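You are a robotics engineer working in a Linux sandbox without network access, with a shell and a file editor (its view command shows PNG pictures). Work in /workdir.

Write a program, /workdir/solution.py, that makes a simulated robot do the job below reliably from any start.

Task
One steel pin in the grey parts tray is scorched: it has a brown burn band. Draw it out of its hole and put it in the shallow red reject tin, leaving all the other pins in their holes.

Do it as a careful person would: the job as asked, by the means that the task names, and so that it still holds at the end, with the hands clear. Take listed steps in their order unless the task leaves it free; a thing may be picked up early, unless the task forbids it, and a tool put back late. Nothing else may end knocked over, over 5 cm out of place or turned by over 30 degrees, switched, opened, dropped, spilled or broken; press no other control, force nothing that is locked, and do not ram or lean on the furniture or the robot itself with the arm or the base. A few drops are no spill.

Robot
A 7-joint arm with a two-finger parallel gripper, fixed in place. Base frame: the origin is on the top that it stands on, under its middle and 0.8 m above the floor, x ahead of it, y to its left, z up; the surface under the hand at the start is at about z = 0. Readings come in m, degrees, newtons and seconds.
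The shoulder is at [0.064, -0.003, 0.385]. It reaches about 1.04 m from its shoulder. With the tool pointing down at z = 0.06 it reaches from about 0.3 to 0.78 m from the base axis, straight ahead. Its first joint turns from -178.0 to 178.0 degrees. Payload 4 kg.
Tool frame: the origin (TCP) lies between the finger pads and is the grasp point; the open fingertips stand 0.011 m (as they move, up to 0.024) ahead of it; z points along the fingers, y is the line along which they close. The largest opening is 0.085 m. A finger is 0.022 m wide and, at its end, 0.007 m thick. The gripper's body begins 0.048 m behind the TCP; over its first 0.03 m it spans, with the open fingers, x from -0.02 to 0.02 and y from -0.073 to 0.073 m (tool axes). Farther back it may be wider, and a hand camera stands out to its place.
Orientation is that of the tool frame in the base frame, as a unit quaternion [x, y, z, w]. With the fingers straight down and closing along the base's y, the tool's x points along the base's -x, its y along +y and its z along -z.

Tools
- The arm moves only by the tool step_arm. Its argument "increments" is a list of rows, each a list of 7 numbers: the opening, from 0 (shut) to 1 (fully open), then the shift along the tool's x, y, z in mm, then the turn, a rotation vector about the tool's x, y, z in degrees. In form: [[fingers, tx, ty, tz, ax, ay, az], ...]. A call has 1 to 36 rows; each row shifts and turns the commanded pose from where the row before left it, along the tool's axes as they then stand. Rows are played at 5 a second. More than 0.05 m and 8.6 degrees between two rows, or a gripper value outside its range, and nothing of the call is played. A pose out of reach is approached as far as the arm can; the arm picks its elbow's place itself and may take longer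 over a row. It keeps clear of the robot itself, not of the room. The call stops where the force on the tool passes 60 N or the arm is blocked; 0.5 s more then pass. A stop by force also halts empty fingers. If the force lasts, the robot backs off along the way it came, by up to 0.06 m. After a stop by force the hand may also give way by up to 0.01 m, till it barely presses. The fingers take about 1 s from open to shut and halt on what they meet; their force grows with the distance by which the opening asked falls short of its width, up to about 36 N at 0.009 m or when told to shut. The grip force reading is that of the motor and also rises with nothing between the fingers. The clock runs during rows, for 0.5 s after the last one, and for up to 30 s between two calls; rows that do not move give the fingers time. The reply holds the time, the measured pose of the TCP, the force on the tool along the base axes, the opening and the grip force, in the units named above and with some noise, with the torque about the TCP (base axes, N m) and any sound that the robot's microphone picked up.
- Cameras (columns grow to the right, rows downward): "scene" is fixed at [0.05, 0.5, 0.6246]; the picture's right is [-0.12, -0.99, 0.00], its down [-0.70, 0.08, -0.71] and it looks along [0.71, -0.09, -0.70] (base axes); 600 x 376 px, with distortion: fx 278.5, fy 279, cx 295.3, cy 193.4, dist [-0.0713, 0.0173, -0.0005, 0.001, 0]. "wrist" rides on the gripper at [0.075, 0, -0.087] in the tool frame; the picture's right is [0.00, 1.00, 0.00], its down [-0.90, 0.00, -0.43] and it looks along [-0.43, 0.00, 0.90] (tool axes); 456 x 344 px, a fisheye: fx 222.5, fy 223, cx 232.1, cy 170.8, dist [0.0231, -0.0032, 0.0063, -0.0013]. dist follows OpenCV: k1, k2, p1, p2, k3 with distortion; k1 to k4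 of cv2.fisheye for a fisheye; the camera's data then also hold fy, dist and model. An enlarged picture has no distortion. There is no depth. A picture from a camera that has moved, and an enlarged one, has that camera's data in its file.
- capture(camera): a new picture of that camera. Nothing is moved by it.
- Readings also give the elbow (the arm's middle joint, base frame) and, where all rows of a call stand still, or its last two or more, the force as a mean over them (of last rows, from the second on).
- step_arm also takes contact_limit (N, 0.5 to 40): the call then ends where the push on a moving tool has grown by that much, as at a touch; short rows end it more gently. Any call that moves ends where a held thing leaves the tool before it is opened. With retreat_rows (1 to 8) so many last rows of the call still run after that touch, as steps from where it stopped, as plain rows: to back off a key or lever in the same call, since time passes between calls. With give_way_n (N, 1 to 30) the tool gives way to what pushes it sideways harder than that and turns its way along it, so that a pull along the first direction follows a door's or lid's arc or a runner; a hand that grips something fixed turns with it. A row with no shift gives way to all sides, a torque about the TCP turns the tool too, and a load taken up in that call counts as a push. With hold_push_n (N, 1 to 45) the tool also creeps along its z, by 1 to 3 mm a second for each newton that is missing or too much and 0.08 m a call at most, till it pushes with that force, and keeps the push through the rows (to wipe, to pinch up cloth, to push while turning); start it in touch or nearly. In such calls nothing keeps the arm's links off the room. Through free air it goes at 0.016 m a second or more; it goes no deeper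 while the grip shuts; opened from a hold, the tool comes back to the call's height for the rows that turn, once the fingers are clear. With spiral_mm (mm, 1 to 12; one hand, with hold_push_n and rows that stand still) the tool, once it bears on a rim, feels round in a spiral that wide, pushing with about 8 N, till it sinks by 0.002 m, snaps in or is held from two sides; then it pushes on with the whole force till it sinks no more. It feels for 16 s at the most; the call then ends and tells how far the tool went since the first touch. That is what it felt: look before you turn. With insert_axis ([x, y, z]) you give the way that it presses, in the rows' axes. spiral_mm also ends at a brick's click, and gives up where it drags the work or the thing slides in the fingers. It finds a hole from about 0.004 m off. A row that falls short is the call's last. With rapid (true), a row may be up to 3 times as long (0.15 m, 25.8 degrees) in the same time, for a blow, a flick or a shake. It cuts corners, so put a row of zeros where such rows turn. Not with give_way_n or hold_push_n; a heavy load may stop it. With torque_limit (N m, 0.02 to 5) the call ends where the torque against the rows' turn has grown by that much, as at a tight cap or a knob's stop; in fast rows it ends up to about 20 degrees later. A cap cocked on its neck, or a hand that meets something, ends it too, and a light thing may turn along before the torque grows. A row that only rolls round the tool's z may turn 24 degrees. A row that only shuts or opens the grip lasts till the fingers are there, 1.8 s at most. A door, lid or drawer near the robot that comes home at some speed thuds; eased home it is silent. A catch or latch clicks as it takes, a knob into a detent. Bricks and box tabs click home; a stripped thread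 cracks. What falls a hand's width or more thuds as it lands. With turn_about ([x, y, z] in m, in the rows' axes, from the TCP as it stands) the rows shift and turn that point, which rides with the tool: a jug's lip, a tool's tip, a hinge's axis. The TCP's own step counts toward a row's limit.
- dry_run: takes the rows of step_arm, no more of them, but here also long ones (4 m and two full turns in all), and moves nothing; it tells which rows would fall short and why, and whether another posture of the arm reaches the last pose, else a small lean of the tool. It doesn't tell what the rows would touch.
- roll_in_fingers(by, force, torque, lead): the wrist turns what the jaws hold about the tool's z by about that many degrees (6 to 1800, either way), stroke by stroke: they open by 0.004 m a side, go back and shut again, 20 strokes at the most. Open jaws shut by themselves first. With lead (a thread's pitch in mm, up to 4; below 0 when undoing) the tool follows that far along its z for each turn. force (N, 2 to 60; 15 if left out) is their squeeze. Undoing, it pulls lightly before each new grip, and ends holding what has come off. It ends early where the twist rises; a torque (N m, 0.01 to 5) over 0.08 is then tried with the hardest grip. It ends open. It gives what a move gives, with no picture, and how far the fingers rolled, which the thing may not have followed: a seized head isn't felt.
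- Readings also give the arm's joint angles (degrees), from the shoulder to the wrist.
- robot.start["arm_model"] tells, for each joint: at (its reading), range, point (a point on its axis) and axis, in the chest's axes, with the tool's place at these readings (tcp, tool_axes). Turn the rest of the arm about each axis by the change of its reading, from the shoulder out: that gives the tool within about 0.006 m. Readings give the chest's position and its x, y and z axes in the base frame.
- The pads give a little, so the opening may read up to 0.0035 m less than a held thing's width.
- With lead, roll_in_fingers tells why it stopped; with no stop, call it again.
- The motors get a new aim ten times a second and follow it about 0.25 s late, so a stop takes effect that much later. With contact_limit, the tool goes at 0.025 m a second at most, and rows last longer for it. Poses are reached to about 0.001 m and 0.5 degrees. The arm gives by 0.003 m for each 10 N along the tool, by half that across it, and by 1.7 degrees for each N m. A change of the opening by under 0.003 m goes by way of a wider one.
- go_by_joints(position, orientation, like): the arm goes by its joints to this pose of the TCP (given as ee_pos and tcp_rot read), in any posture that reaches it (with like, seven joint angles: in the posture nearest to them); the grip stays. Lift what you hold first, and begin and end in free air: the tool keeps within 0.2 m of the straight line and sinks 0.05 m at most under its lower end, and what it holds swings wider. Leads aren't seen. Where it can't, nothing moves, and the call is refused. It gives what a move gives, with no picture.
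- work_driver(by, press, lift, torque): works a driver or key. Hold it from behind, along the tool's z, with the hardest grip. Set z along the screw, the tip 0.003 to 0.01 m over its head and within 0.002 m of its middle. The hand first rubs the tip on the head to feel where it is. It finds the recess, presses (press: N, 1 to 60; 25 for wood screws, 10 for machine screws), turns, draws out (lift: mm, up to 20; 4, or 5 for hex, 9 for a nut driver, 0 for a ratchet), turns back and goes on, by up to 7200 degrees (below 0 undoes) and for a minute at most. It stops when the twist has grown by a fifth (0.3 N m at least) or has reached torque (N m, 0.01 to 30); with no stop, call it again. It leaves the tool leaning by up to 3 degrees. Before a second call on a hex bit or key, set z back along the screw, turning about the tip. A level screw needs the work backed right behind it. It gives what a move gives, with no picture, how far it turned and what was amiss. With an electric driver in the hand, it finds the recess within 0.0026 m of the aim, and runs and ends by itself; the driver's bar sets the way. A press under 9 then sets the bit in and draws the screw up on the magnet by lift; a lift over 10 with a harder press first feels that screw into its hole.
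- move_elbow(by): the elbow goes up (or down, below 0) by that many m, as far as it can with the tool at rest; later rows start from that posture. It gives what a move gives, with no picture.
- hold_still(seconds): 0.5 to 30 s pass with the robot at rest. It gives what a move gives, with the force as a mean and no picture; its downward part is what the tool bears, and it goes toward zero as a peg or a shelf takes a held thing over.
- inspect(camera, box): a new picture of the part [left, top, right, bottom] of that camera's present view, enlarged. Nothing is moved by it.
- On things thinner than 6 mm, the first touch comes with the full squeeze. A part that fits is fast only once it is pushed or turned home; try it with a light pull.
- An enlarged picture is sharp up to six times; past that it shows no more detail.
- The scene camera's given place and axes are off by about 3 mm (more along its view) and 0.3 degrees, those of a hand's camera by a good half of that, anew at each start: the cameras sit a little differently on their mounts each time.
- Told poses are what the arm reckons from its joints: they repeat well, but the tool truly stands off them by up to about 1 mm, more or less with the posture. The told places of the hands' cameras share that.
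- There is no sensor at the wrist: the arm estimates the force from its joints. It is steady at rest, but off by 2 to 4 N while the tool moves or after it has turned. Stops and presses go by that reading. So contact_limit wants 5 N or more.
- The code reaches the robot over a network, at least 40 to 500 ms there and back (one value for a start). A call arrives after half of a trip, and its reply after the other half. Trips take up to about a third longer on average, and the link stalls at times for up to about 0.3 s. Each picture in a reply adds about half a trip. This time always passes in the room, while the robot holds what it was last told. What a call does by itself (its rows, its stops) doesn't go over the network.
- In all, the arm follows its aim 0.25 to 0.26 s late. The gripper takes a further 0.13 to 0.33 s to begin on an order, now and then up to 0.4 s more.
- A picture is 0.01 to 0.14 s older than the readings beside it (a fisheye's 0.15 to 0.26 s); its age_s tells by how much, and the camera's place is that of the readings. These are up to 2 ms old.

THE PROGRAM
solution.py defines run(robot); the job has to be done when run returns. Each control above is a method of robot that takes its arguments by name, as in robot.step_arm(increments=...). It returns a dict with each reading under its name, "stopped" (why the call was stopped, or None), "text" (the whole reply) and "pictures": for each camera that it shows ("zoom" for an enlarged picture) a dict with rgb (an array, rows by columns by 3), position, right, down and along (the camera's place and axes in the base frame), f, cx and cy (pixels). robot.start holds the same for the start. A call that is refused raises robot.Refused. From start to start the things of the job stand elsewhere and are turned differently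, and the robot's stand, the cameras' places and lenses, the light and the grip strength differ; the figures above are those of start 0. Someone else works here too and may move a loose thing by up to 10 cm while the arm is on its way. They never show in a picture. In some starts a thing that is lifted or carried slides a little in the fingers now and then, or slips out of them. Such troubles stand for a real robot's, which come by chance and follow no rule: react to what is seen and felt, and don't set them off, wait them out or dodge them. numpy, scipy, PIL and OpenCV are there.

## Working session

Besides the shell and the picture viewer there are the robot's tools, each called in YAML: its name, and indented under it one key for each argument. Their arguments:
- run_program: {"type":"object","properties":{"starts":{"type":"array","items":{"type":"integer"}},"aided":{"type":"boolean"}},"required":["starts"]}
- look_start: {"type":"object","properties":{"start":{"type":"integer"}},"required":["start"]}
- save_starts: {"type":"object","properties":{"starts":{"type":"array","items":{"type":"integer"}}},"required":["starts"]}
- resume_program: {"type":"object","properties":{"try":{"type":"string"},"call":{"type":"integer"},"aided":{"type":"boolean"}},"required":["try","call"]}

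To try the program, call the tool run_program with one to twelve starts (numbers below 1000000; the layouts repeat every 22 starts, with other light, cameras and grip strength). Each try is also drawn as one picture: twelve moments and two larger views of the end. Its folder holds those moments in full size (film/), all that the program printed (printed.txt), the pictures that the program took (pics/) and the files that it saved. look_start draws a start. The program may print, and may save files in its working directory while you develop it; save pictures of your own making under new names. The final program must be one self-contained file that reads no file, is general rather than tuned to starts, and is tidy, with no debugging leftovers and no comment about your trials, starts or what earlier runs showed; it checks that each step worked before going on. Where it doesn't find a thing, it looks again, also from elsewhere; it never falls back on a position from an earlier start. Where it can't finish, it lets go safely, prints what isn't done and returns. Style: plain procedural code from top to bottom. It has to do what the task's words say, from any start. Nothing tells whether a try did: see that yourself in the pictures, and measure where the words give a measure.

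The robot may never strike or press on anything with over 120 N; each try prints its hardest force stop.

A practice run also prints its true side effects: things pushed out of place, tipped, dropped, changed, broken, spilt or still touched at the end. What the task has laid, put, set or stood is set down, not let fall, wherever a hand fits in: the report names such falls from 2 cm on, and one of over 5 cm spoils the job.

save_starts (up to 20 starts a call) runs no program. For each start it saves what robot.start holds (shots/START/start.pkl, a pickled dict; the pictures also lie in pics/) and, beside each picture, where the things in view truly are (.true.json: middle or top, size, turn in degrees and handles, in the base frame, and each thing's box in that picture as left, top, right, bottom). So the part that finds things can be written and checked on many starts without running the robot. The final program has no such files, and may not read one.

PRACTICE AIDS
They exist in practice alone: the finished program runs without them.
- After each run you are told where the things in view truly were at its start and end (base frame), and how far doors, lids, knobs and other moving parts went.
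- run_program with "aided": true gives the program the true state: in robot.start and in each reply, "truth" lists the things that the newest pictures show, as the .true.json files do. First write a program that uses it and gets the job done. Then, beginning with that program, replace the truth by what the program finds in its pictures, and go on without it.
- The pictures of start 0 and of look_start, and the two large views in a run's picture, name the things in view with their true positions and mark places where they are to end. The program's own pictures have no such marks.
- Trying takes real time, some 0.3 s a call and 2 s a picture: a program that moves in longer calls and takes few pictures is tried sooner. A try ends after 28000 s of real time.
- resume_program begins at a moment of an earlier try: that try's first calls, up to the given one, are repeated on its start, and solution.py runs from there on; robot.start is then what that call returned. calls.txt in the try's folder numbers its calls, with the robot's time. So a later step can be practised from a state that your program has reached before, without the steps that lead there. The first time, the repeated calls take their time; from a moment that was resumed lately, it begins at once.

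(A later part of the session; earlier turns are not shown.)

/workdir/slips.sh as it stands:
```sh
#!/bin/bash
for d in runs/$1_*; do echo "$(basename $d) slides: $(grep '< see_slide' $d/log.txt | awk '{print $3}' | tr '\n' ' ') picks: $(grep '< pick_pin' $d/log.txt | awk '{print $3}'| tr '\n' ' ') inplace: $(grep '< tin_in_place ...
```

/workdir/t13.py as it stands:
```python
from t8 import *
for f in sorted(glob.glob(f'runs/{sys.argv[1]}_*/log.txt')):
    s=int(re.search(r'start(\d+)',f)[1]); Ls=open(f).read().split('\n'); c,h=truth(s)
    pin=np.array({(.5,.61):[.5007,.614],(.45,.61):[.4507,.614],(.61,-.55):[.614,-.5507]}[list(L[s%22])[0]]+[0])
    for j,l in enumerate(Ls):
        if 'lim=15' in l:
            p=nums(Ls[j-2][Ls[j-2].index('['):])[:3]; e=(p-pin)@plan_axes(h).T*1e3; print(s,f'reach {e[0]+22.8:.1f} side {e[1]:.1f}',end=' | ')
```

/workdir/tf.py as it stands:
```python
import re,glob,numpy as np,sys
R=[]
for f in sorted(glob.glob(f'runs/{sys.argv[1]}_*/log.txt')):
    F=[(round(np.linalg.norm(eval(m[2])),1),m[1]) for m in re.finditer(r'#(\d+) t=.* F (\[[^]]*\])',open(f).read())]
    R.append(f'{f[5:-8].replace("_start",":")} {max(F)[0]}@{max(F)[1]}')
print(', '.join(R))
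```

run_program:
  starts: [1030,1006,1007,517,518,519,520,521]

```text
start 1030: the program ran to its end; ended at 88 s after 41 calls; force stops 0; side effects: none; picture: runs/030_start1030/film.png
truly, at the start (base frame, m): reject tin middle [0.325, 0.617, 0.018], turned -90.0 degrees; pin rack middle [0.23, 0.315, 0.013], turned 0.0 degrees; broken pin stub middle [0.314, 0.579, 0.01], turned -99.0 degrees; cell lamp switch middle [-0.205, 0.128, 0.27], turned to 35.0 degrees (shut -35.0, open 35.0); reset button middle [-0.205, 0.133, 0.375], slid to -0.0 (shut 0.0, open 0.004); broken pin stub middle [0.332, 0.603, 0.01], turned -84.0 degrees; broken pin stub middle [0.317, 0.635, 0.01], turned -110.0 degrees; emergency stop button middle [-0.247, 0.114, 0.19], slid to 0.0 (shut 0.0, open 0.008); collet switch middle [-0.205, 0.128, 0.455], turned to -35.0 degrees (shut -35.0, open 35.0)
truly, at the end (base frame, m): scorched pin middle [0.308, 0.603, 0.014], turned 33.0 degrees; reject tin middle [0.325, 0.617, 0.018], turned -90.0 degrees; broken pin stub middle [0.314, 0.579, 0.01], turned -99.0 degrees; broken pin stub middle [0.333, 0.602, 0.01], turned -81.0 degrees; broken pin stub middle [0.317, 0.635, 0.01], turned -110.0 degrees; broken pin stub middle [0.335, 0.656, 0.01], turned -76.0 degrees; steel pin middle [0.5, 0.678, 0.056], turned 37.0 degrees; steel pin middle [0.541, 0.615, 0.056], turned 131.0 degrees; pin rack middle [0.23, 0.315, 0.013], turned 0.0 degrees; steel pin middle [0.562, 0.615, 0.056], turned 168.0 degrees; steel pin middle [0.582, 0.615, 0.056], turned -155.0 degrees; steel pin middle [0.602, 0.616, 0.056], turned -118.0 degrees; parts tray middle [0.618, 0.553, 0.02], turned 1.0 degrees; steel pin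 middle [0.623, 0.616, 0.056], turned -81.0 degrees; steel pin middle [0.643, 0.617, 0.056], turned -44.0 degrees; wash hose middle [0.726, 0.691, 0.129]
truly, parts that move: cell lamp switch turns from -35 (shut) to 35 (open) degrees: 35 at the start, 35 to 35 on the way, 35 at the end; reset button slides from 0 (shut) to 4 (open) mm: -0 at the start, -0 to -0 on the way, -0 at the end; emergency stop button slides from 0 (shut) to 8 (open) mm: 0 at the start, 0 to 0 on the way, 0 at the end; collet switch turns from -35 (shut) to 35 (open) degrees: -35 at the start, -35 to -35 on the way, -35 at the end; trigger lock turns from 0 (shut) to 30 (open) degrees: -0 at the start, -0 to -0 on the way, -0 at the end; wash gun trigger turns from 0 (shut) to 14 (open) degrees: -0 at the start, -0 to -0 on the way, -0 at the end
Done: the scorched pin lies in the reject tin.

start 1006: the program ran to its end; ended at 107 s after 45 calls; force stops 0; side effects: none; picture: runs/030_start1006/film.png
truly, at the start (base frame, m): scorched pin middle [0.501, 0.614, 0.056], turned 57.0 degrees; reject tin middle [0.195, 0.692, 0.018], turned 90.0 degrees; broken pin stub middle [0.185, 0.653, 0.01], turned 104.0 degrees
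truly, at the end (base frame, m): scorched pin middle [0.183, 0.674, 0.01], turned 49.0 degrees; reject tin middle [0.195, 0.692, 0.018], turned 90.0 degrees; broken pin stub middle [0.185, 0.653, 0.01], turned 104.0 degrees; broken pin stub middle [0.207, 0.676, 0.01], turned 63.0 degrees; broken pin stub middle [0.188, 0.706, 0.01], turned 96.0 degrees; broken pin stub middle [0.206, 0.73, 0.01], turned 81.0 degrees; pin rack middle [0.23, 0.315, 0.013], turned 0.0 degrees; steel pin middle [0.5, 0.646, 0.056], turned 47.0 degrees; steel pin middle [0.5, 0.678, 0.056], turned 37.0 degrees; steel pin middle [0.521, 0.614, 0.056], turned 94.0 degrees; steel pin middle [0.521, 0.646, 0.056], turned 84.0 degrees; steel pin middle [0.52, 0.678, 0.056], turned 74.0 degrees; steel pin middle [0.541, 0.615, 0.056], turned 131.0 degrees; steel pin middle [0.541, 0.647, 0.056], turned 121.0 degrees; steel pin middle [0.54, 0.678, 0.056], turned 111.0 degrees; steel pin middle [0.561, 0.679, 0.056], turned 148.0 degrees
Done: the scorched pin lies in the reject tin.

start 1007: the program ran to its end; ended at 97 s after 42 calls; force stops 0; side effects: none; picture: runs/030_start1007/film.png
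truly, at the start (base frame, m): scorched pin middle [0.501, 0.614, 0.056], turned 57.0 degrees; reject tin middle [0.148, 0.605, 0.018], turned -69.0 degrees; pin rack middle [0.23, 0.315, 0.013], turned 0.0 degrees; parts tray middle [0.618, 0.553, 0.02], turned 1.0 degrees; steel pin middle [0.521, 0.614, 0.056], turned 94.0 degrees; steel pin middle [0.541, 0.615, 0.056], turned 131.0 degrees; steel pin middle [0.562, 0.615, 0.056], turned 168.0 degrees; steel pin middle [0.582, 0.615, 0.056], turned -155.0 degrees; steel pin middle [0.602, 0.616, 0.056], turned -118.0 degrees
truly, at the end (base frame, m): scorched pin middle [0.141, 0.587, 0.014], turned 49.0 degrees; reject tin middle [0.148, 0.605, 0.018], turned -69.0 degrees; broken pin stub middle [0.144, 0.645, 0.01], turned -55.0 degrees; broken pin stub middle [0.162, 0.594, 0.01], turned -60.0 degrees; broken pin stub middle [0.134, 0.619, 0.01], turned -89.0 degrees; broken pin stub middle [0.151, 0.566, 0.01], turned -78.0 degrees; steel pin middle [0.5, 0.646, 0.056], turned 47.0 degrees; steel pin middle [0.5, 0.678, 0.056], turned 37.0 degrees; steel pin middle [0.521, 0.646, 0.056], turned 84.0 degrees; steel pin middle [0.521, 0.614, 0.056], turned 94.0 degrees; steel pin middle [0.541, 0.647, 0.056], turned 121.0 degrees; pin rack middle [0.23, 0.315, 0.013], turned 0.0 degrees; loader power cable middle [-0.01, 0.996, 0.271]
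Done: the scorched pin lies in the reject tin.

start 517: the program ran to its end; ended at 87 s after 42 calls; force stops 0; side effects: none; picture: runs/030_start517/film.png
truly, at the start (base frame, m): scorched pin middle [0.501, 0.614, 0.056], turned 57.0 degrees; reject tin middle [0.331, 0.565, 0.018], turned 103.0 degrees; pin rack middle [0.23, 0.315, 0.013], turned 0.0 degrees; broken pin stub middle [0.33, 0.525, 0.01], turned 117.0 degrees; broken pin stub middle [0.342, 0.549, 0.01], turned 83.0 degrees; broken pin stub middle [0.321, 0.578, 0.01], turned 108.0 degrees; broken pin stub middle [0.334, 0.604, 0.01], turned 94.0 degrees; steel pin middle [0.521, 0.614, 0.056], turned 94.0 degrees; steel pin middle [0.541, 0.615, 0.056], turned 131.0 degrees; parts tray middle [0.618, 0.553, 0.02], turned 1.0 degrees; steel pin middle [0.562, 0.615, 0.056], turned 168.0 degrees
truly, at the end (base frame, m): scorched pin middle [0.324, 0.542, 0.01], turned 59.0 degrees; reject tin middle [0.331, 0.565, 0.018], turned 102.0 degrees; broken pin stub middle [0.334, 0.604, 0.01], turned 93.0 degrees; broken pin stub middle [0.321, 0.578, 0.01], turned 108.0 degrees; broken pin stub middle [0.342, 0.549, 0.01], turned 82.0 degrees; broken pin stub middle [0.335, 0.51, 0.01], turned -70.0 degrees; steel pin middle [0.5, 0.646, 0.056], turned 47.0 degrees; steel pin middle [0.5, 0.678, 0.056], turned 37.0 degrees; steel pin middle [0.521, 0.614, 0.056], turned 94.0 degrees; steel pin middle [0.521, 0.646, 0.056], turned 84.0 degrees; steel pin middle [0.52, 0.678, 0.056], turned 74.0 degrees; steel pin middle [0.541, 0.615, 0.056], turned 131.0 degrees; steel pin middle [0.541, 0.647, 0.056], turned 121.0 degrees; steel pin middle [0.54, 0.678, 0.056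], turned 111.0 degrees; steel pin middle [0.562, 0.615, 0.056], turned 168.0 degrees; steel pin middle [0.561, 0.647, 0.056], turned 158.0 degrees
Done: the scorched pin lies in the reject tin.

start 518: the program ran to its end; ended at 101 s after 42 calls; force stops 0; side effects: none; picture: runs/030_start518/film.png
truly, at the start (base frame, m): scorched pin middle [0.614, -0.551, 0.056], turned -33.0 degrees; reject tin middle [0.592, -0.323, 0.018], turned 29.0 degrees; pin rack middle [0.315, -0.28, 0.013], turned -90.0 degrees; broken pin stub middle [0.553, -0.333, 0.01], turned 43.0 degrees; broken pin stub middle [0.58, -0.339, 0.01], turned 9.0 degrees; broken pin stub middle [0.601, -0.31, 0.01], turned 35.0 degrees; broken pin stub middle [0.63, -0.315, 0.01], turned 20.0 degrees
truly, at the end (base frame, m): scorched pin middle [0.574, -0.321, 0.01], turned -25.0 degrees; reject tin middle [0.592, -0.323, 0.018], turned 29.0 degrees; broken pin stub middle [0.63, -0.315, 0.01], turned 20.0 degrees; broken pin stub middle [0.603, -0.311, 0.01], turned 33.0 degrees; broken pin stub middle [0.584, -0.34, 0.01], turned 6.0 degrees; broken pin stub middle [0.553, -0.333, 0.01], turned 42.0 degrees; steel pin middle [0.646, -0.55, 0.056], turned -43.0 degrees; steel pin middle [0.678, -0.55, 0.056], turned -53.0 degrees; steel pin middle [0.646, -0.571, 0.056], turned -6.0 degrees; steel pin middle [0.678, -0.57, 0.056], turned -16.0 degrees; steel pin middle [0.614, -0.571, 0.056], turned 4.0 degrees; steel pin middle [0.646, -0.591, 0.056], turned 31.0 degrees; steel pin middle [0.678, -0.59, 0.056], turned 21.0 degrees; steel pin middle [0.615, -0.592, 0.056], turned 41.0 degrees; steel pin middle [0.647, -0.611, 0.056], turned 68.0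 degrees; steel pin middle [0.679, -0.611, 0.056], turned 58.0 degrees
Done: the scorched pin lies in the reject tin.

start 519: the program ran to its end; ended at 104 s after 42 calls; force stops 0; side effects: none; picture: runs/030_start519/film.png
truly, at the start (base frame, m): scorched pin middle [0.451, 0.614, 0.056], turned 57.0 degrees; reject tin middle [0.13, 0.64, 0.018], turned -41.0 degrees; pin rack middle [0.18, 0.315, 0.013], turned 0.0 degrees; broken pin stub middle [0.151, 0.607, 0.01], turned -50.0 degrees; broken pin stub middle [0.145, 0.636, 0.01], turned -35.0 degrees; broken pin stub middle [0.111, 0.646, 0.01], turned -61.0 degrees; broken pin stub middle [0.107, 0.673, 0.01], turned -27.0 degrees
truly, at the end (base frame, m): scorched pin middle [0.132, 0.629, 0.02], turned 76.0 degrees; reject tin middle [0.13, 0.64, 0.018], turned -41.0 degrees; broken pin stub middle [0.151, 0.607, 0.01], turned -50.0 degrees; broken pin stub middle [0.145, 0.636, 0.01], turned -35.0 degrees; broken pin stub middle [0.111, 0.646, 0.01], turned -61.0 degrees; broken pin stub middle [0.107, 0.673, 0.01], turned -27.0 degrees; pin rack middle [0.18, 0.315, 0.013], turned 0.0 degrees; steel pin middle [0.45, 0.646, 0.056], turned 47.0 degrees; steel pin middle [0.45, 0.678, 0.056], turned 37.0 degrees; steel pin middle [0.471, 0.614, 0.056], turned 94.0 degrees; steel pin middle [0.471, 0.646, 0.056], turned 84.0 degrees; steel pin middle [0.47, 0.678, 0.056], turned 74.0 degrees; steel pin middle [0.491, 0.615, 0.056], turned 131.0 degrees; steel pin middle [0.491, 0.647, 0.056], turned 121.0 degrees; steel pin middle [0.49, 0.678, 0.056], turned 111.0 degrees; steel pin middle [0.512, 0.615, 0.056], turned 168.0 degrees
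Done: the scorched pin lies in the reject tin.

start 520: the program ran to its end; ended at 95 s after 41 calls; force stops 0; side effects: none; picture: runs/030_start520/film.png
truly, at the start (base frame, m): scorched pin middle [0.501, 0.614, 0.056], turned 57.0 degrees; reject tin middle [0.245, 0.5, 0.018], turned -142.0 degrees; broken pin stub middle [0.281, 0.516, 0.01], turned -128.0 degrees; broken pin stub middle [0.238, 0.486, 0.01], turned -136.0 degrees; broken pin stub middle [0.255, 0.517, 0.01], turned -162.0 degrees; broken pin stub middle [0.209, 0.485, 0.01], turned -151.0 degrees; pin rack middle [0.23, 0.315, 0.013], turned 0.0 degrees; steel pin middle [0.521, 0.614, 0.056], turned 94.0 degrees; steel pin middle [0.541, 0.615, 0.056], turned 131.0 degrees; steel pin middle [0.562, 0.615, 0.056], turned 168.0 degrees; steel pin middle [0.582, 0.615, 0.056], turned -155.0 degrees; steel pin middle [0.602, 0.616, 0.056], turned -118.0 degrees; parts tray middle [0.618, 0.553, 0.02], turned 1.0 degrees; steel pin middle [0.623, 0.616, 0.056], turned -81.0 degrees; steel pin middle [0.622, 0.648, 0.056], turned -91.0 degrees; steel pin middle [0.643, 0.617, 0.056], turned -44.0 degrees
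truly, at the end (base frame, m): scorched pin middle [0.243, 0.503, 0.01], turned 65.0 degrees; reject tin middle [0.245, 0.5, 0.018], turned -142.0 degrees; broken pin stub middle [0.236, 0.481, 0.01], turned -135.0 degrees; broken pin stub middle [0.282, 0.516, 0.01], turned -128.0 degrees; broken pin stub middle [0.259, 0.519, 0.01], turned -163.0 degrees; broken pin stub middle [0.209, 0.485, 0.01], turned -151.0 degrees; pin rack middle [0.23, 0.315, 0.013], turned 0.0 degrees; steel pin middle [0.521, 0.614, 0.056], turned 94.0 degrees; steel pin middle [0.5, 0.646, 0.056], turned 47.0 degrees; steel pin middle [0.541, 0.615, 0.056], turned 131.0 degrees; steel pin middle [0.521, 0.646, 0.056], turned 84.0 degrees; steel pin middle [0.5, 0.678, 0.056], turned 37.0 degrees; steel pin middle [0.562, 0.615, 0.056], turned 168.0 degrees; steel pin middle [0.541, 0.647, 0.056], turned 121.0 degrees; steel pin middle [0.52, 0.678, 0.056], turned 74.0 degrees; steel pin middle [0.582, 0.615, 0.056], turned -155.0 degrees
Done: the scorched pin lies in the reject tin.

start 521: the program ran to its end; ended at 96 s after 42 calls; force stops 0; side effects: none; picture: runs/030_start521/film.png
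truly, at the start (base frame, m): scorched pin middle [0.614, -0.551, 0.056], turned -33.0 degrees; reject tin middle [0.679, -0.313, 0.018], turned -146.0 degrees; broken pin stub middle [0.642, -0.325, 0.01], turned -155.0 degrees; pin rack middle [0.315, -0.28, 0.013], turned -90.0 degrees; broken pin stub middle [0.671, -0.327, 0.01], turned -140.0 degrees; broken pin stub middle [0.69, -0.297, 0.01], turned -166.0 degrees; broken pin stub middle [0.716, -0.3, 0.01], turned -132.0 degrees; steel pin middle [0.646, -0.55, 0.056], turned -43.0 degrees; steel pin middle [0.614, -0.571, 0.056], turned 4.0 degrees; steel pin middle [0.678, -0.55, 0.056], turned -53.0 degrees; steel pin middle [0.646, -0.571, 0.056], turned -6.0 degrees; steel pin middle [0.615, -0.592, 0.056], turned 41.0 degrees; steel pin middle [0.678, -0.57, 0.056], turned -16.0 degrees
truly, at the end (base frame, m): scorched pin middle [0.689, -0.316, 0.02], turned -40.0 degrees; reject tin middle [0.679, -0.313, 0.018], turned -146.0 degrees; broken pin stub middle [0.642, -0.325, 0.01], turned -155.0 degrees; broken pin stub middle [0.669, -0.328, 0.01], turned -140.0 degrees; broken pin stub middle [0.69, -0.297, 0.01], turned -166.0 degrees; broken pin stub middle [0.716, -0.3, 0.01], turned -132.0 degrees; steel pin middle [0.646, -0.55, 0.056], turned -43.0 degrees; steel pin middle [0.678, -0.55, 0.056], turned -53.0 degrees; steel pin middle [0.614, -0.571, 0.056], turned 4.0 degrees; steel pin middle [0.646, -0.571, 0.056], turned -6.0 degrees; steel pin middle [0.678, -0.57, 0.056], turned -16.0 degrees; steel pin middle [0.615, -0.592, 0.056], turned 41.0 degrees; steel pin middle [0.646, -0.591, 0.056], turned 31.0 degrees; steel pin middle [0.678, -0.59, 0.056], turned 21.0 degrees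; steel pin middle [0.615, -0.612, 0.056], turned 78.0 degrees; steel pin middle [0.647, -0.611, 0.056], turned 68.0 degrees
Done: the scorched pin lies in the reject tin.
```

```bash
cd /workdir && P=$(ls runs | tail -1 | cut -c1-3); ./slips.sh $P; python tf.py $P; python t13.py $P
```

```text
030_start1006 slides: 0.0000  picks: True  inplace: True  tri: 72 69  tray: 07 14 07 27 40 54  press: 0 reach: 0 
030_start1007 slides: -0.0020  picks: True  inplace: True  tri: 69 62  tray: 15 46 54  press: 0 reach: 0 
030_start1030 slides: -0.0030  picks: True  inplace: True  tri: 71 59  tray: 23 -05 46  press: 0 reach: 0 
030_start517 slides: -0.0010  picks: True  inplace: True  tri: 66 67  tray: 16 23 46  press: 0 reach: 0 
030_start518 slides: -0.0020  picks: True  inplace: True  tri: 68 69  tray: 64 27 45  press: 0 reach: 0 
030_start519 slides: 0.0000  picks: True  inplace: True  tri: 70 63  tray: 71 22 45  press: 0 reach: 0 
030_start520 slides: 0.0000  picks: True  inplace: True  tri: 73 76  tray: 23 43 49  press: 0 reach: 0 
030_start521 slides: 0.0000  picks: True  inplace: True  tri: 64 42  tray: 56 29 36  press: 0 reach: 0 
030:1006 6.2@28, 030:1007 4.8@16, 030:1030 3.0@8, 030:517 5.8@8, 030:518 5.8@25, 030:519 4.2@28, 030:520 6.2@24, 030:521 4.3@12
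1006 reach 9.4 side 0.7 | 1007 reach 11.9 side 0.5 | 1030 reach 14.7 side 0.2 | 517 reach 11.2 side 1.8 | 518 reach 9.1 side 1.8 | 519 reach 9.3 side 0.7 | 520 reach 10.7 side 0.7 | 521 reach 8.7 side -2.3 | 
```

run_program:
  starts: [1042,1069,1064,506,504,1037,403,410]

```text
start 1042: the program ran to its end; ended at 107 s after 45 calls; force stops 0; side effects: none; picture: runs/031_start1042/film.png
truly, at the start (base frame, m): scorched pin middle [0.451, 0.614, 0.056], turned 57.0 degrees; reject tin middle [0.146, 0.693, 0.018], turned 147.0 degrees; broken pin stub middle [0.13, 0.695, 0.01], turned 153.0 degrees; broken pin stub middle [0.173, 0.664, 0.01], turned 161.0 degrees; pin rack middle [0.18, 0.315, 0.013], turned 0.0 degrees; broken pin stub middle [0.12, 0.723, 0.01], turned 138.0 degrees; broken pin stub middle [0.165, 0.689, 0.01], turned 127.0 degrees
truly, at the end (base frame, m): scorched pin middle [0.15, 0.675, 0.01], turned 97.0 degrees; reject tin middle [0.146, 0.693, 0.018], turned 147.0 degrees; broken pin stub middle [0.175, 0.663, 0.01], turned 161.0 degrees; broken pin stub middle [0.131, 0.696, 0.01], turned 153.0 degrees; broken pin stub middle [0.15, 0.715, 0.01], turned 124.0 degrees; broken pin stub middle [0.12, 0.723, 0.01], turned 138.0 degrees; steel pin middle [0.45, 0.646, 0.056], turned 47.0 degrees; steel pin middle [0.45, 0.678, 0.056], turned 37.0 degrees; pin rack middle [0.18, 0.315, 0.013], turned 0.0 degrees; steel pin middle [0.471, 0.614, 0.056], turned 94.0 degrees; steel pin middle [0.471, 0.646, 0.056], turned 84.0 degrees; steel pin middle [0.47, 0.678, 0.056], turned 74.0 degrees; steel pin middle [0.491, 0.615, 0.056], turned 131.0 degrees; steel pin middle [0.491, 0.647, 0.056],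 turned 121.0 degrees; steel pin middle [0.49, 0.678, 0.056], turned 111.0 degrees; steel pin middle [0.511, 0.679, 0.056], turned 148.0 degrees
Done: the scorched pin lies in the reject tin.

start 1069: the program ran to its end; ended at 102 s after 46 calls; force stops 0; side effects: none; picture: runs/031_start1069/film.png
truly, at the start (base frame, m): scorched pin middle [0.451, 0.614, 0.056], turned 57.0 degrees; reject tin middle [0.13, 0.64, 0.018], turned -41.0 degrees; broken pin stub middle [0.111, 0.646, 0.01], turned -61.0 degrees; broken pin stub middle [0.151, 0.607, 0.01], turned -50.0 degrees; broken pin stub middle [0.107, 0.673, 0.01], turned -27.0 degrees; pin rack middle [0.18, 0.315, 0.013], turned 0.0 degrees; broken pin stub middle [0.145, 0.636, 0.01], turned -35.0 degrees
truly, at the end (base frame, m): scorched pin middle [0.13, 0.628, 0.019], turned 79.0 degrees; reject tin middle [0.13, 0.64, 0.018], turned -41.0 degrees; broken pin stub middle [0.151, 0.607, 0.01], turned -50.0 degrees; broken pin stub middle [0.145, 0.636, 0.01], turned -35.0 degrees; broken pin stub middle [0.111, 0.646, 0.01], turned -61.0 degrees; broken pin stub middle [0.107, 0.673, 0.01], turned -27.0 degrees; pin rack middle [0.18, 0.315, 0.013], turned 0.0 degrees; steel pin middle [0.45, 0.646, 0.056], turned 47.0 degrees; steel pin middle [0.45, 0.678, 0.056], turned 37.0 degrees; steel pin middle [0.471, 0.614, 0.056], turned 94.0 degrees; steel pin middle [0.471, 0.646, 0.056], turned 84.0 degrees; steel pin middle [0.47, 0.678, 0.056], turned 74.0 degrees; steel pin middle [0.491, 0.615, 0.056], turned 131.0 degrees; steel pin middle [0.491, 0.647, 0.056], turned 121.0 degrees; steel pin middle [0.49, 0.678, 0.056], turned 111.0 degrees; steel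 pin middle [0.511, 0.647, 0.056], turned 158.0 degrees
Done: the scorched pin lies in the reject tin.

start 1064: the program ran to its end; ended at 103 s after 45 calls; force stops 0; side effects: none; picture: runs/031_start1064/film.png
truly, at the start (base frame, m): scorched pin middle [0.451, 0.614, 0.056], turned 57.0 degrees; reject tin middle [0.146, 0.693, 0.018], turned 147.0 degrees; pin rack middle [0.18, 0.315, 0.013], turned 0.0 degrees; broken pin stub middle [0.13, 0.695, 0.01], turned 153.0 degrees; broken pin stub middle [0.173, 0.664, 0.01], turned 161.0 degrees; broken pin stub middle [0.165, 0.689, 0.01], turned 127.0 degrees; broken pin stub middle [0.12, 0.723, 0.01], turned 138.0 degrees
truly, at the end (base frame, m): scorched pin middle [0.147, 0.673, 0.01], turned 99.0 degrees; reject tin middle [0.146, 0.693, 0.018], turned 147.0 degrees; broken pin stub middle [0.173, 0.664, 0.01], turned 161.0 degrees; broken pin stub middle [0.164, 0.691, 0.01], turned 127.0 degrees; broken pin stub middle [0.135, 0.694, 0.01], turned 153.0 degrees; broken pin stub middle [0.12, 0.723, 0.01], turned 138.0 degrees; steel pin middle [0.45, 0.646, 0.056], turned 47.0 degrees; pin rack middle [0.18, 0.315, 0.013], turned 0.0 degrees; steel pin middle [0.45, 0.678, 0.056], turned 37.0 degrees; steel pin middle [0.471, 0.614, 0.056], turned 94.0 degrees; steel pin middle [0.471, 0.646, 0.056], turned 84.0 degrees; steel pin middle [0.47, 0.678, 0.056], turned 74.0 degrees; steel pin middle [0.491, 0.615, 0.056], turned 131.0 degrees; steel pin middle [0.491, 0.647, 0.056], turned 121.0 degrees; steel pin middle [0.49, 0.678, 0.056], turned 111.0 degrees; steel pin middle [0.511, 0.647, 0.056], turned 158.0 degrees
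Done: the scorched pin lies in the reject tin.

start 506: the program ran to its end; ended at 92 s after 42 calls; force stops 0; side effects: none; picture: runs/031_start506/film.png
truly, at the start (base frame, m): scorched pin middle [0.501, 0.614, 0.056], turned 57.0 degrees; reject tin middle [0.314, 0.505, 0.018], turned 26.0 degrees; pin rack middle [0.23, 0.315, 0.013], turned 0.0 degrees; broken pin stub middle [0.353, 0.512, 0.01], turned 17.0 degrees; parts tray middle [0.618, 0.553, 0.02], turned 1.0 degrees; broken pin stub middle [0.301, 0.49, 0.01], turned 6.0 degrees; broken pin stub middle [0.324, 0.517, 0.01], turned 32.0 degrees; broken pin stub middle [0.275, 0.497, 0.01], turned 40.0 degrees; steel pin middle [0.521, 0.614, 0.056], turned 94.0 degrees; steel pin middle [0.541, 0.615, 0.056], turned 131.0 degrees; steel pin middle [0.562, 0.615, 0.056], turned 168.0 degrees; steel pin middle [0.582, 0.615, 0.056], turned -155.0 degrees
truly, at the end (base frame, m): scorched pin middle [0.315, 0.5, 0.01], turned -143.0 degrees; reject tin middle [0.314, 0.505, 0.018], turned 26.0 degrees; broken pin stub middle [0.334, 0.521, 0.01], turned -148.0 degrees; broken pin stub middle [0.353, 0.512, 0.01], turned 17.0 degrees; broken pin stub middle [0.301, 0.49, 0.01], turned 7.0 degrees; broken pin stub middle [0.275, 0.497, 0.01], turned 40.0 degrees; steel pin middle [0.5, 0.646, 0.056], turned 47.0 degrees; steel pin middle [0.521, 0.614, 0.056], turned 94.0 degrees; steel pin middle [0.5, 0.678, 0.056], turned 37.0 degrees; steel pin middle [0.521, 0.646, 0.056], turned 84.0 degrees; steel pin middle [0.541, 0.615, 0.056], turned 131.0 degrees; steel pin middle [0.52, 0.678, 0.056], turned 74.0 degrees; steel pin middle [0.541, 0.647, 0.056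], turned 121.0 degrees; steel pin middle [0.562, 0.615, 0.056], turned 168.0 degrees; steel pin middle [0.54, 0.678, 0.056], turned 111.0 degrees; steel pin middle [0.561, 0.647, 0.056], turned 158.0 degrees
Done: the scorched pin lies in the reject tin.

start 504: the program ran to its end; ended at 108 s after 44 calls; force stops 0; side effects: none; picture: runs/031_start504/film.png
truly, at the start (base frame, m): scorched pin middle [0.614, -0.551, 0.056], turned -33.0 degrees; reject tin middle [0.529, -0.21, 0.018], turned 103.0 degrees; reset button middle [0.133, 0.155, 0.375], slid to -0.0 (shut 0.0, open 0.004); cell lamp switch middle [0.128, 0.155, 0.27], turned to 35.0 degrees (shut -35.0, open 35.0); emergency stop button middle [0.114, 0.197, 0.19], slid to 0.0 (shut 0.0, open 0.008); broken pin stub middle [0.531, -0.171, 0.01], turned 94.0 degrees; broken pin stub middle [0.519, -0.198, 0.01], turned 109.0 degrees
truly, at the end (base frame, m): scorched pin middle [0.53, -0.205, 0.02], turned 37.0 degrees; reject tin middle [0.529, -0.21, 0.018], turned 103.0 degrees; broken pin stub middle [0.517, -0.191, 0.01], turned 109.0 degrees; broken pin stub middle [0.528, -0.25, 0.01], turned 117.0 degrees; broken pin stub middle [0.541, -0.224, 0.01], turned 83.0 degrees; broken pin stub middle [0.531, -0.171, 0.01], turned 94.0 degrees; pin rack middle [0.315, -0.28, 0.013], turned -90.0 degrees; steel pin middle [0.646, -0.55, 0.056], turned -43.0 degrees; steel pin middle [0.614, -0.571, 0.056], turned 4.0 degrees; steel pin middle [0.678, -0.55, 0.056], turned -53.0 degrees; steel pin middle [0.646, -0.571, 0.056], turned -6.0 degrees; steel pin middle [0.615, -0.591, 0.056], turned 41.0 degrees; steel pin middle [0.678, -0.57, 0.056], turned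 -16.0 degrees; steel pin middle [0.647, -0.591, 0.056], turned 31.0 degrees; steel pin middle [0.615, -0.612, 0.056], turned 78.0 degrees; steel pin middle [0.678, -0.59, 0.056], turned 21.0 degrees
truly, parts that move: reset button slides from 0 (shut) to 4 (open) mm: -0 at the start, -0 to -0 on the way, -0 at the end; cell lamp switch turns from -35 (shut) to 35 (open) degrees: 35 at the start, 35 to 35 on the way, 35 at the end; emergency stop button slides from 0 (shut) to 8 (open) mm: 0 at the start, 0 to 0 on the way, 0 at the end
Done: the scorched pin lies in the reject tin.

start 1037: the program ran to its end; ended at 109 s after 45 calls; force stops 0; side effects: none; picture: runs/031_start1037/film.png
truly, at the start (base frame, m): scorched pin middle [0.614, -0.551, 0.056], turned -33.0 degrees; reject tin middle [0.58, -0.296, 0.018], turned 88.0 degrees; broken pin stub middle [0.592, -0.259, 0.01], turned 79.0 degrees; broken pin stub middle [0.574, -0.281, 0.01], turned 94.0 degrees; broken pin stub middle [0.587, -0.314, 0.01], turned 68.0 degrees; broken pin stub middle [0.569, -0.334, 0.01], turned 102.0 degrees; pin rack middle [0.315, -0.28, 0.013], turned -90.0 degrees
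truly, at the end (base frame, m): scorched pin middle [0.571, -0.296, 0.017], turned 11.0 degrees; reject tin middle [0.58, -0.296, 0.018], turned 88.0 degrees; broken pin stub middle [0.587, -0.314, 0.01], turned 68.0 degrees; broken pin stub middle [0.571, -0.35, 0.01], turned -80.0 degrees; broken pin stub middle [0.574, -0.28, 0.01], turned 94.0 degrees; broken pin stub middle [0.592, -0.259, 0.01], turned 79.0 degrees; steel pin middle [0.646, -0.55, 0.056], turned -43.0 degrees; steel pin middle [0.678, -0.55, 0.056], turned -53.0 degrees; steel pin middle [0.646, -0.571, 0.056], turned -6.0 degrees; steel pin middle [0.678, -0.57, 0.056], turned -16.0 degrees; steel pin middle [0.614, -0.571, 0.056], turned 4.0 degrees; steel pin middle [0.647, -0.591, 0.056], turned 31.0 degrees; steel pin middle [0.678, -0.59, 0.056], turned 21.0 degrees; steel pin middle [0.615, -0.591, 0.056], turned 41.0 degrees; steel pin middle [0.647, -0.611, 0.056], turned 68.0 degrees; steel pin middle [0.679, -0.611, 0.056], turned 58.0 degrees
Done: the scorched pin lies in the reject tin.

start 403: the program ran to its end; ended at 89 s after 42 calls; force stops 0; side effects: none; picture: runs/031_start403/film.png
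truly, at the start (base frame, m): scorched pin middle [0.451, 0.614, 0.056], turned 57.0 degrees; reject tin middle [0.13, 0.584, 0.018], turned -115.0 degrees; parts tray middle [0.568, 0.553, 0.02], turned 1.0 degrees; wash gun middle [0.799, 0.524, 0.463], turned -1.0 degrees; steel pin middle [0.491, 0.615, 0.056], turned 131.0 degrees; steel pin middle [0.512, 0.615, 0.056], turned 168.0 degrees; steel pin middle [0.471, 0.614, 0.056], turned 94.0 degrees; pin rack middle [0.18, 0.315, 0.013], turned 0.0 degrees; steel pin middle [0.532, 0.615, 0.056], turned -155.0 degrees; steel pin middle [0.552, 0.616, 0.056], turned -118.0 degrees; steel pin middle [0.573, 0.616, 0.056], turned -81.0 degrees; steel pin middle [0.593, 0.617, 0.056], turned -44.0 degrees
truly, at the end (base frame, m): scorched pin middle [0.12, 0.585, 0.01], turned 103.0 degrees; reject tin middle [0.13, 0.584, 0.018], turned -115.0 degrees; broken pin stub middle [0.155, 0.615, 0.01], turned -101.0 degrees; broken pin stub middle [0.131, 0.604, 0.01], turned -135.0 degrees; broken pin stub middle [0.13, 0.563, 0.01], turned -101.0 degrees; broken pin stub middle [0.104, 0.555, 0.01], turned -124.0 degrees; steel pin middle [0.45, 0.646, 0.056], turned 47.0 degrees; steel pin middle [0.45, 0.678, 0.056], turned 37.0 degrees; steel pin middle [0.471, 0.646, 0.056], turned 84.0 degrees; steel pin middle [0.471, 0.614, 0.056], turned 94.0 degrees; steel pin middle [0.47, 0.678, 0.056], turned 74.0 degrees; steel pin middle [0.491, 0.647, 0.056], turned 121.0 degrees; steel pin middle [0.491, 0.615, 0.056], turned 131.0 degrees; steel pin middle [0.49, 0.678, 0.056], turned 111.0 degrees; steel pin middle [0.511, 0.647, 0.056], turned 158.0 degrees; steel pin middle [0.512, 0.615, 0.056], turned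 168.0 degrees
Done: the scorched pin lies in the reject tin.

start 410: the program ran to its end; ended at 96 s after 45 calls; force stops 0; side effects: none; picture: runs/031_start410/film.png
truly, at the start (base frame, m): scorched pin middle [0.501, 0.614, 0.056], turned 57.0 degrees; reject tin middle [0.245, 0.5, 0.018], turned -142.0 degrees; broken pin stub middle [0.209, 0.485, 0.01], turned -151.0 degrees; broken pin stub middle [0.238, 0.486, 0.01], turned -136.0 degrees; broken pin stub middle [0.255, 0.517, 0.01], turned -162.0 degrees; pin rack middle [0.23, 0.315, 0.013], turned 0.0 degrees; broken pin stub middle [0.281, 0.516, 0.01], turned -128.0 degrees
truly, at the end (base frame, m): scorched pin middle [0.242, 0.499, 0.01], turned 36.0 degrees; reject tin middle [0.245, 0.5, 0.018], turned -142.0 degrees; broken pin stub middle [0.282, 0.516, 0.01], turned -128.0 degrees; broken pin stub middle [0.261, 0.519, 0.01], turned -162.0 degrees; broken pin stub middle [0.236, 0.484, 0.01], turned -136.0 degrees; broken pin stub middle [0.209, 0.485, 0.01], turned -151.0 degrees; steel pin middle [0.5, 0.646, 0.056], turned 47.0 degrees; steel pin middle [0.521, 0.614, 0.056], turned 94.0 degrees; steel pin middle [0.5, 0.678, 0.056], turned 37.0 degrees; steel pin middle [0.521, 0.646, 0.056], turned 84.0 degrees; steel pin middle [0.541, 0.615, 0.056], turned 131.0 degrees; steel pin middle [0.52, 0.678, 0.056], turned 74.0 degrees; steel pin middle [0.541, 0.647, 0.056], turned 121.0 degrees; steel pin middle [0.54, 0.678, 0.056], turned 111.0 degrees; steel pin middle [0.562, 0.615, 0.056], turned 168.0 degrees; pin rack middle [0.23, 0.315, 0.013], turned 0.0 degrees
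Done: the scorched pin lies in the reject tin.
```

```bash
cd /workdir && P=$(ls runs | tail -1 | cut -c1-3); ./slips.sh $P; python tf.py $P; python t13.py $P
```

```text
031_start1037 slides: -0.0080 0.0010  picks: True  inplace: True True  tri: 66 59  tray: 54 11 41  press: 0 reach: 0 
031_start1042 slides: -0.0030  picks: True  inplace: True  tri: 71 70  tray: 08 06 07 34 43 50  press: 0 reach: 0 
031_start1064 slides: -0.0020  picks: True  inplace: True  tri: 72 64  tray: -05 02 05 22 35 45  press: 0 reach: 0 
031_start1069 slides: -0.0020  picks: True  inplace: True  tri: 69 57  tray: -00 01 00 26 41 56  press: 0 reach: 0 
031_start403 slides: -0.0010  picks: True  inplace: True  tri: 71 51  tray: 62 55 60  press: 0 reach: 0 
031_start410 slides: -0.0190 0.0000  picks: True  inplace: True True  tri: 69 50  tray: 64 -06 47  press: 0 reach: 0 
031_start504 slides: -0.0040  picks: True  inplace: True  tri: 69 61  tray: 01 18 47 59  press: 0 reach: 0 
031_start506 slides: -0.0020  picks: True  inplace: True  tri: 68 69  tray: 62 41 46  press: 0 reach: 0 
031:1037 3.4@9, 031:1042 2.6@7, 031:1064 3.3@12, 031:1069 4.3@9, 031:403 8.5@24, 031:410 7.5@28, 031:504 8.4@6, 031:506 3.6@28
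1037 reach 11.5 side -0.7 | 1042 reach 11.6 side 0.9 | 1064 reach 14.1 side 1.4 | 1069 reach 9.5 side 0.9 | 403 reach 11.6 side 0.3 | 410 reach 10.8 side 1.1 | 504 reach 11.7 side -1.6 | 506 reach 13.5 side 0.8 | 
```

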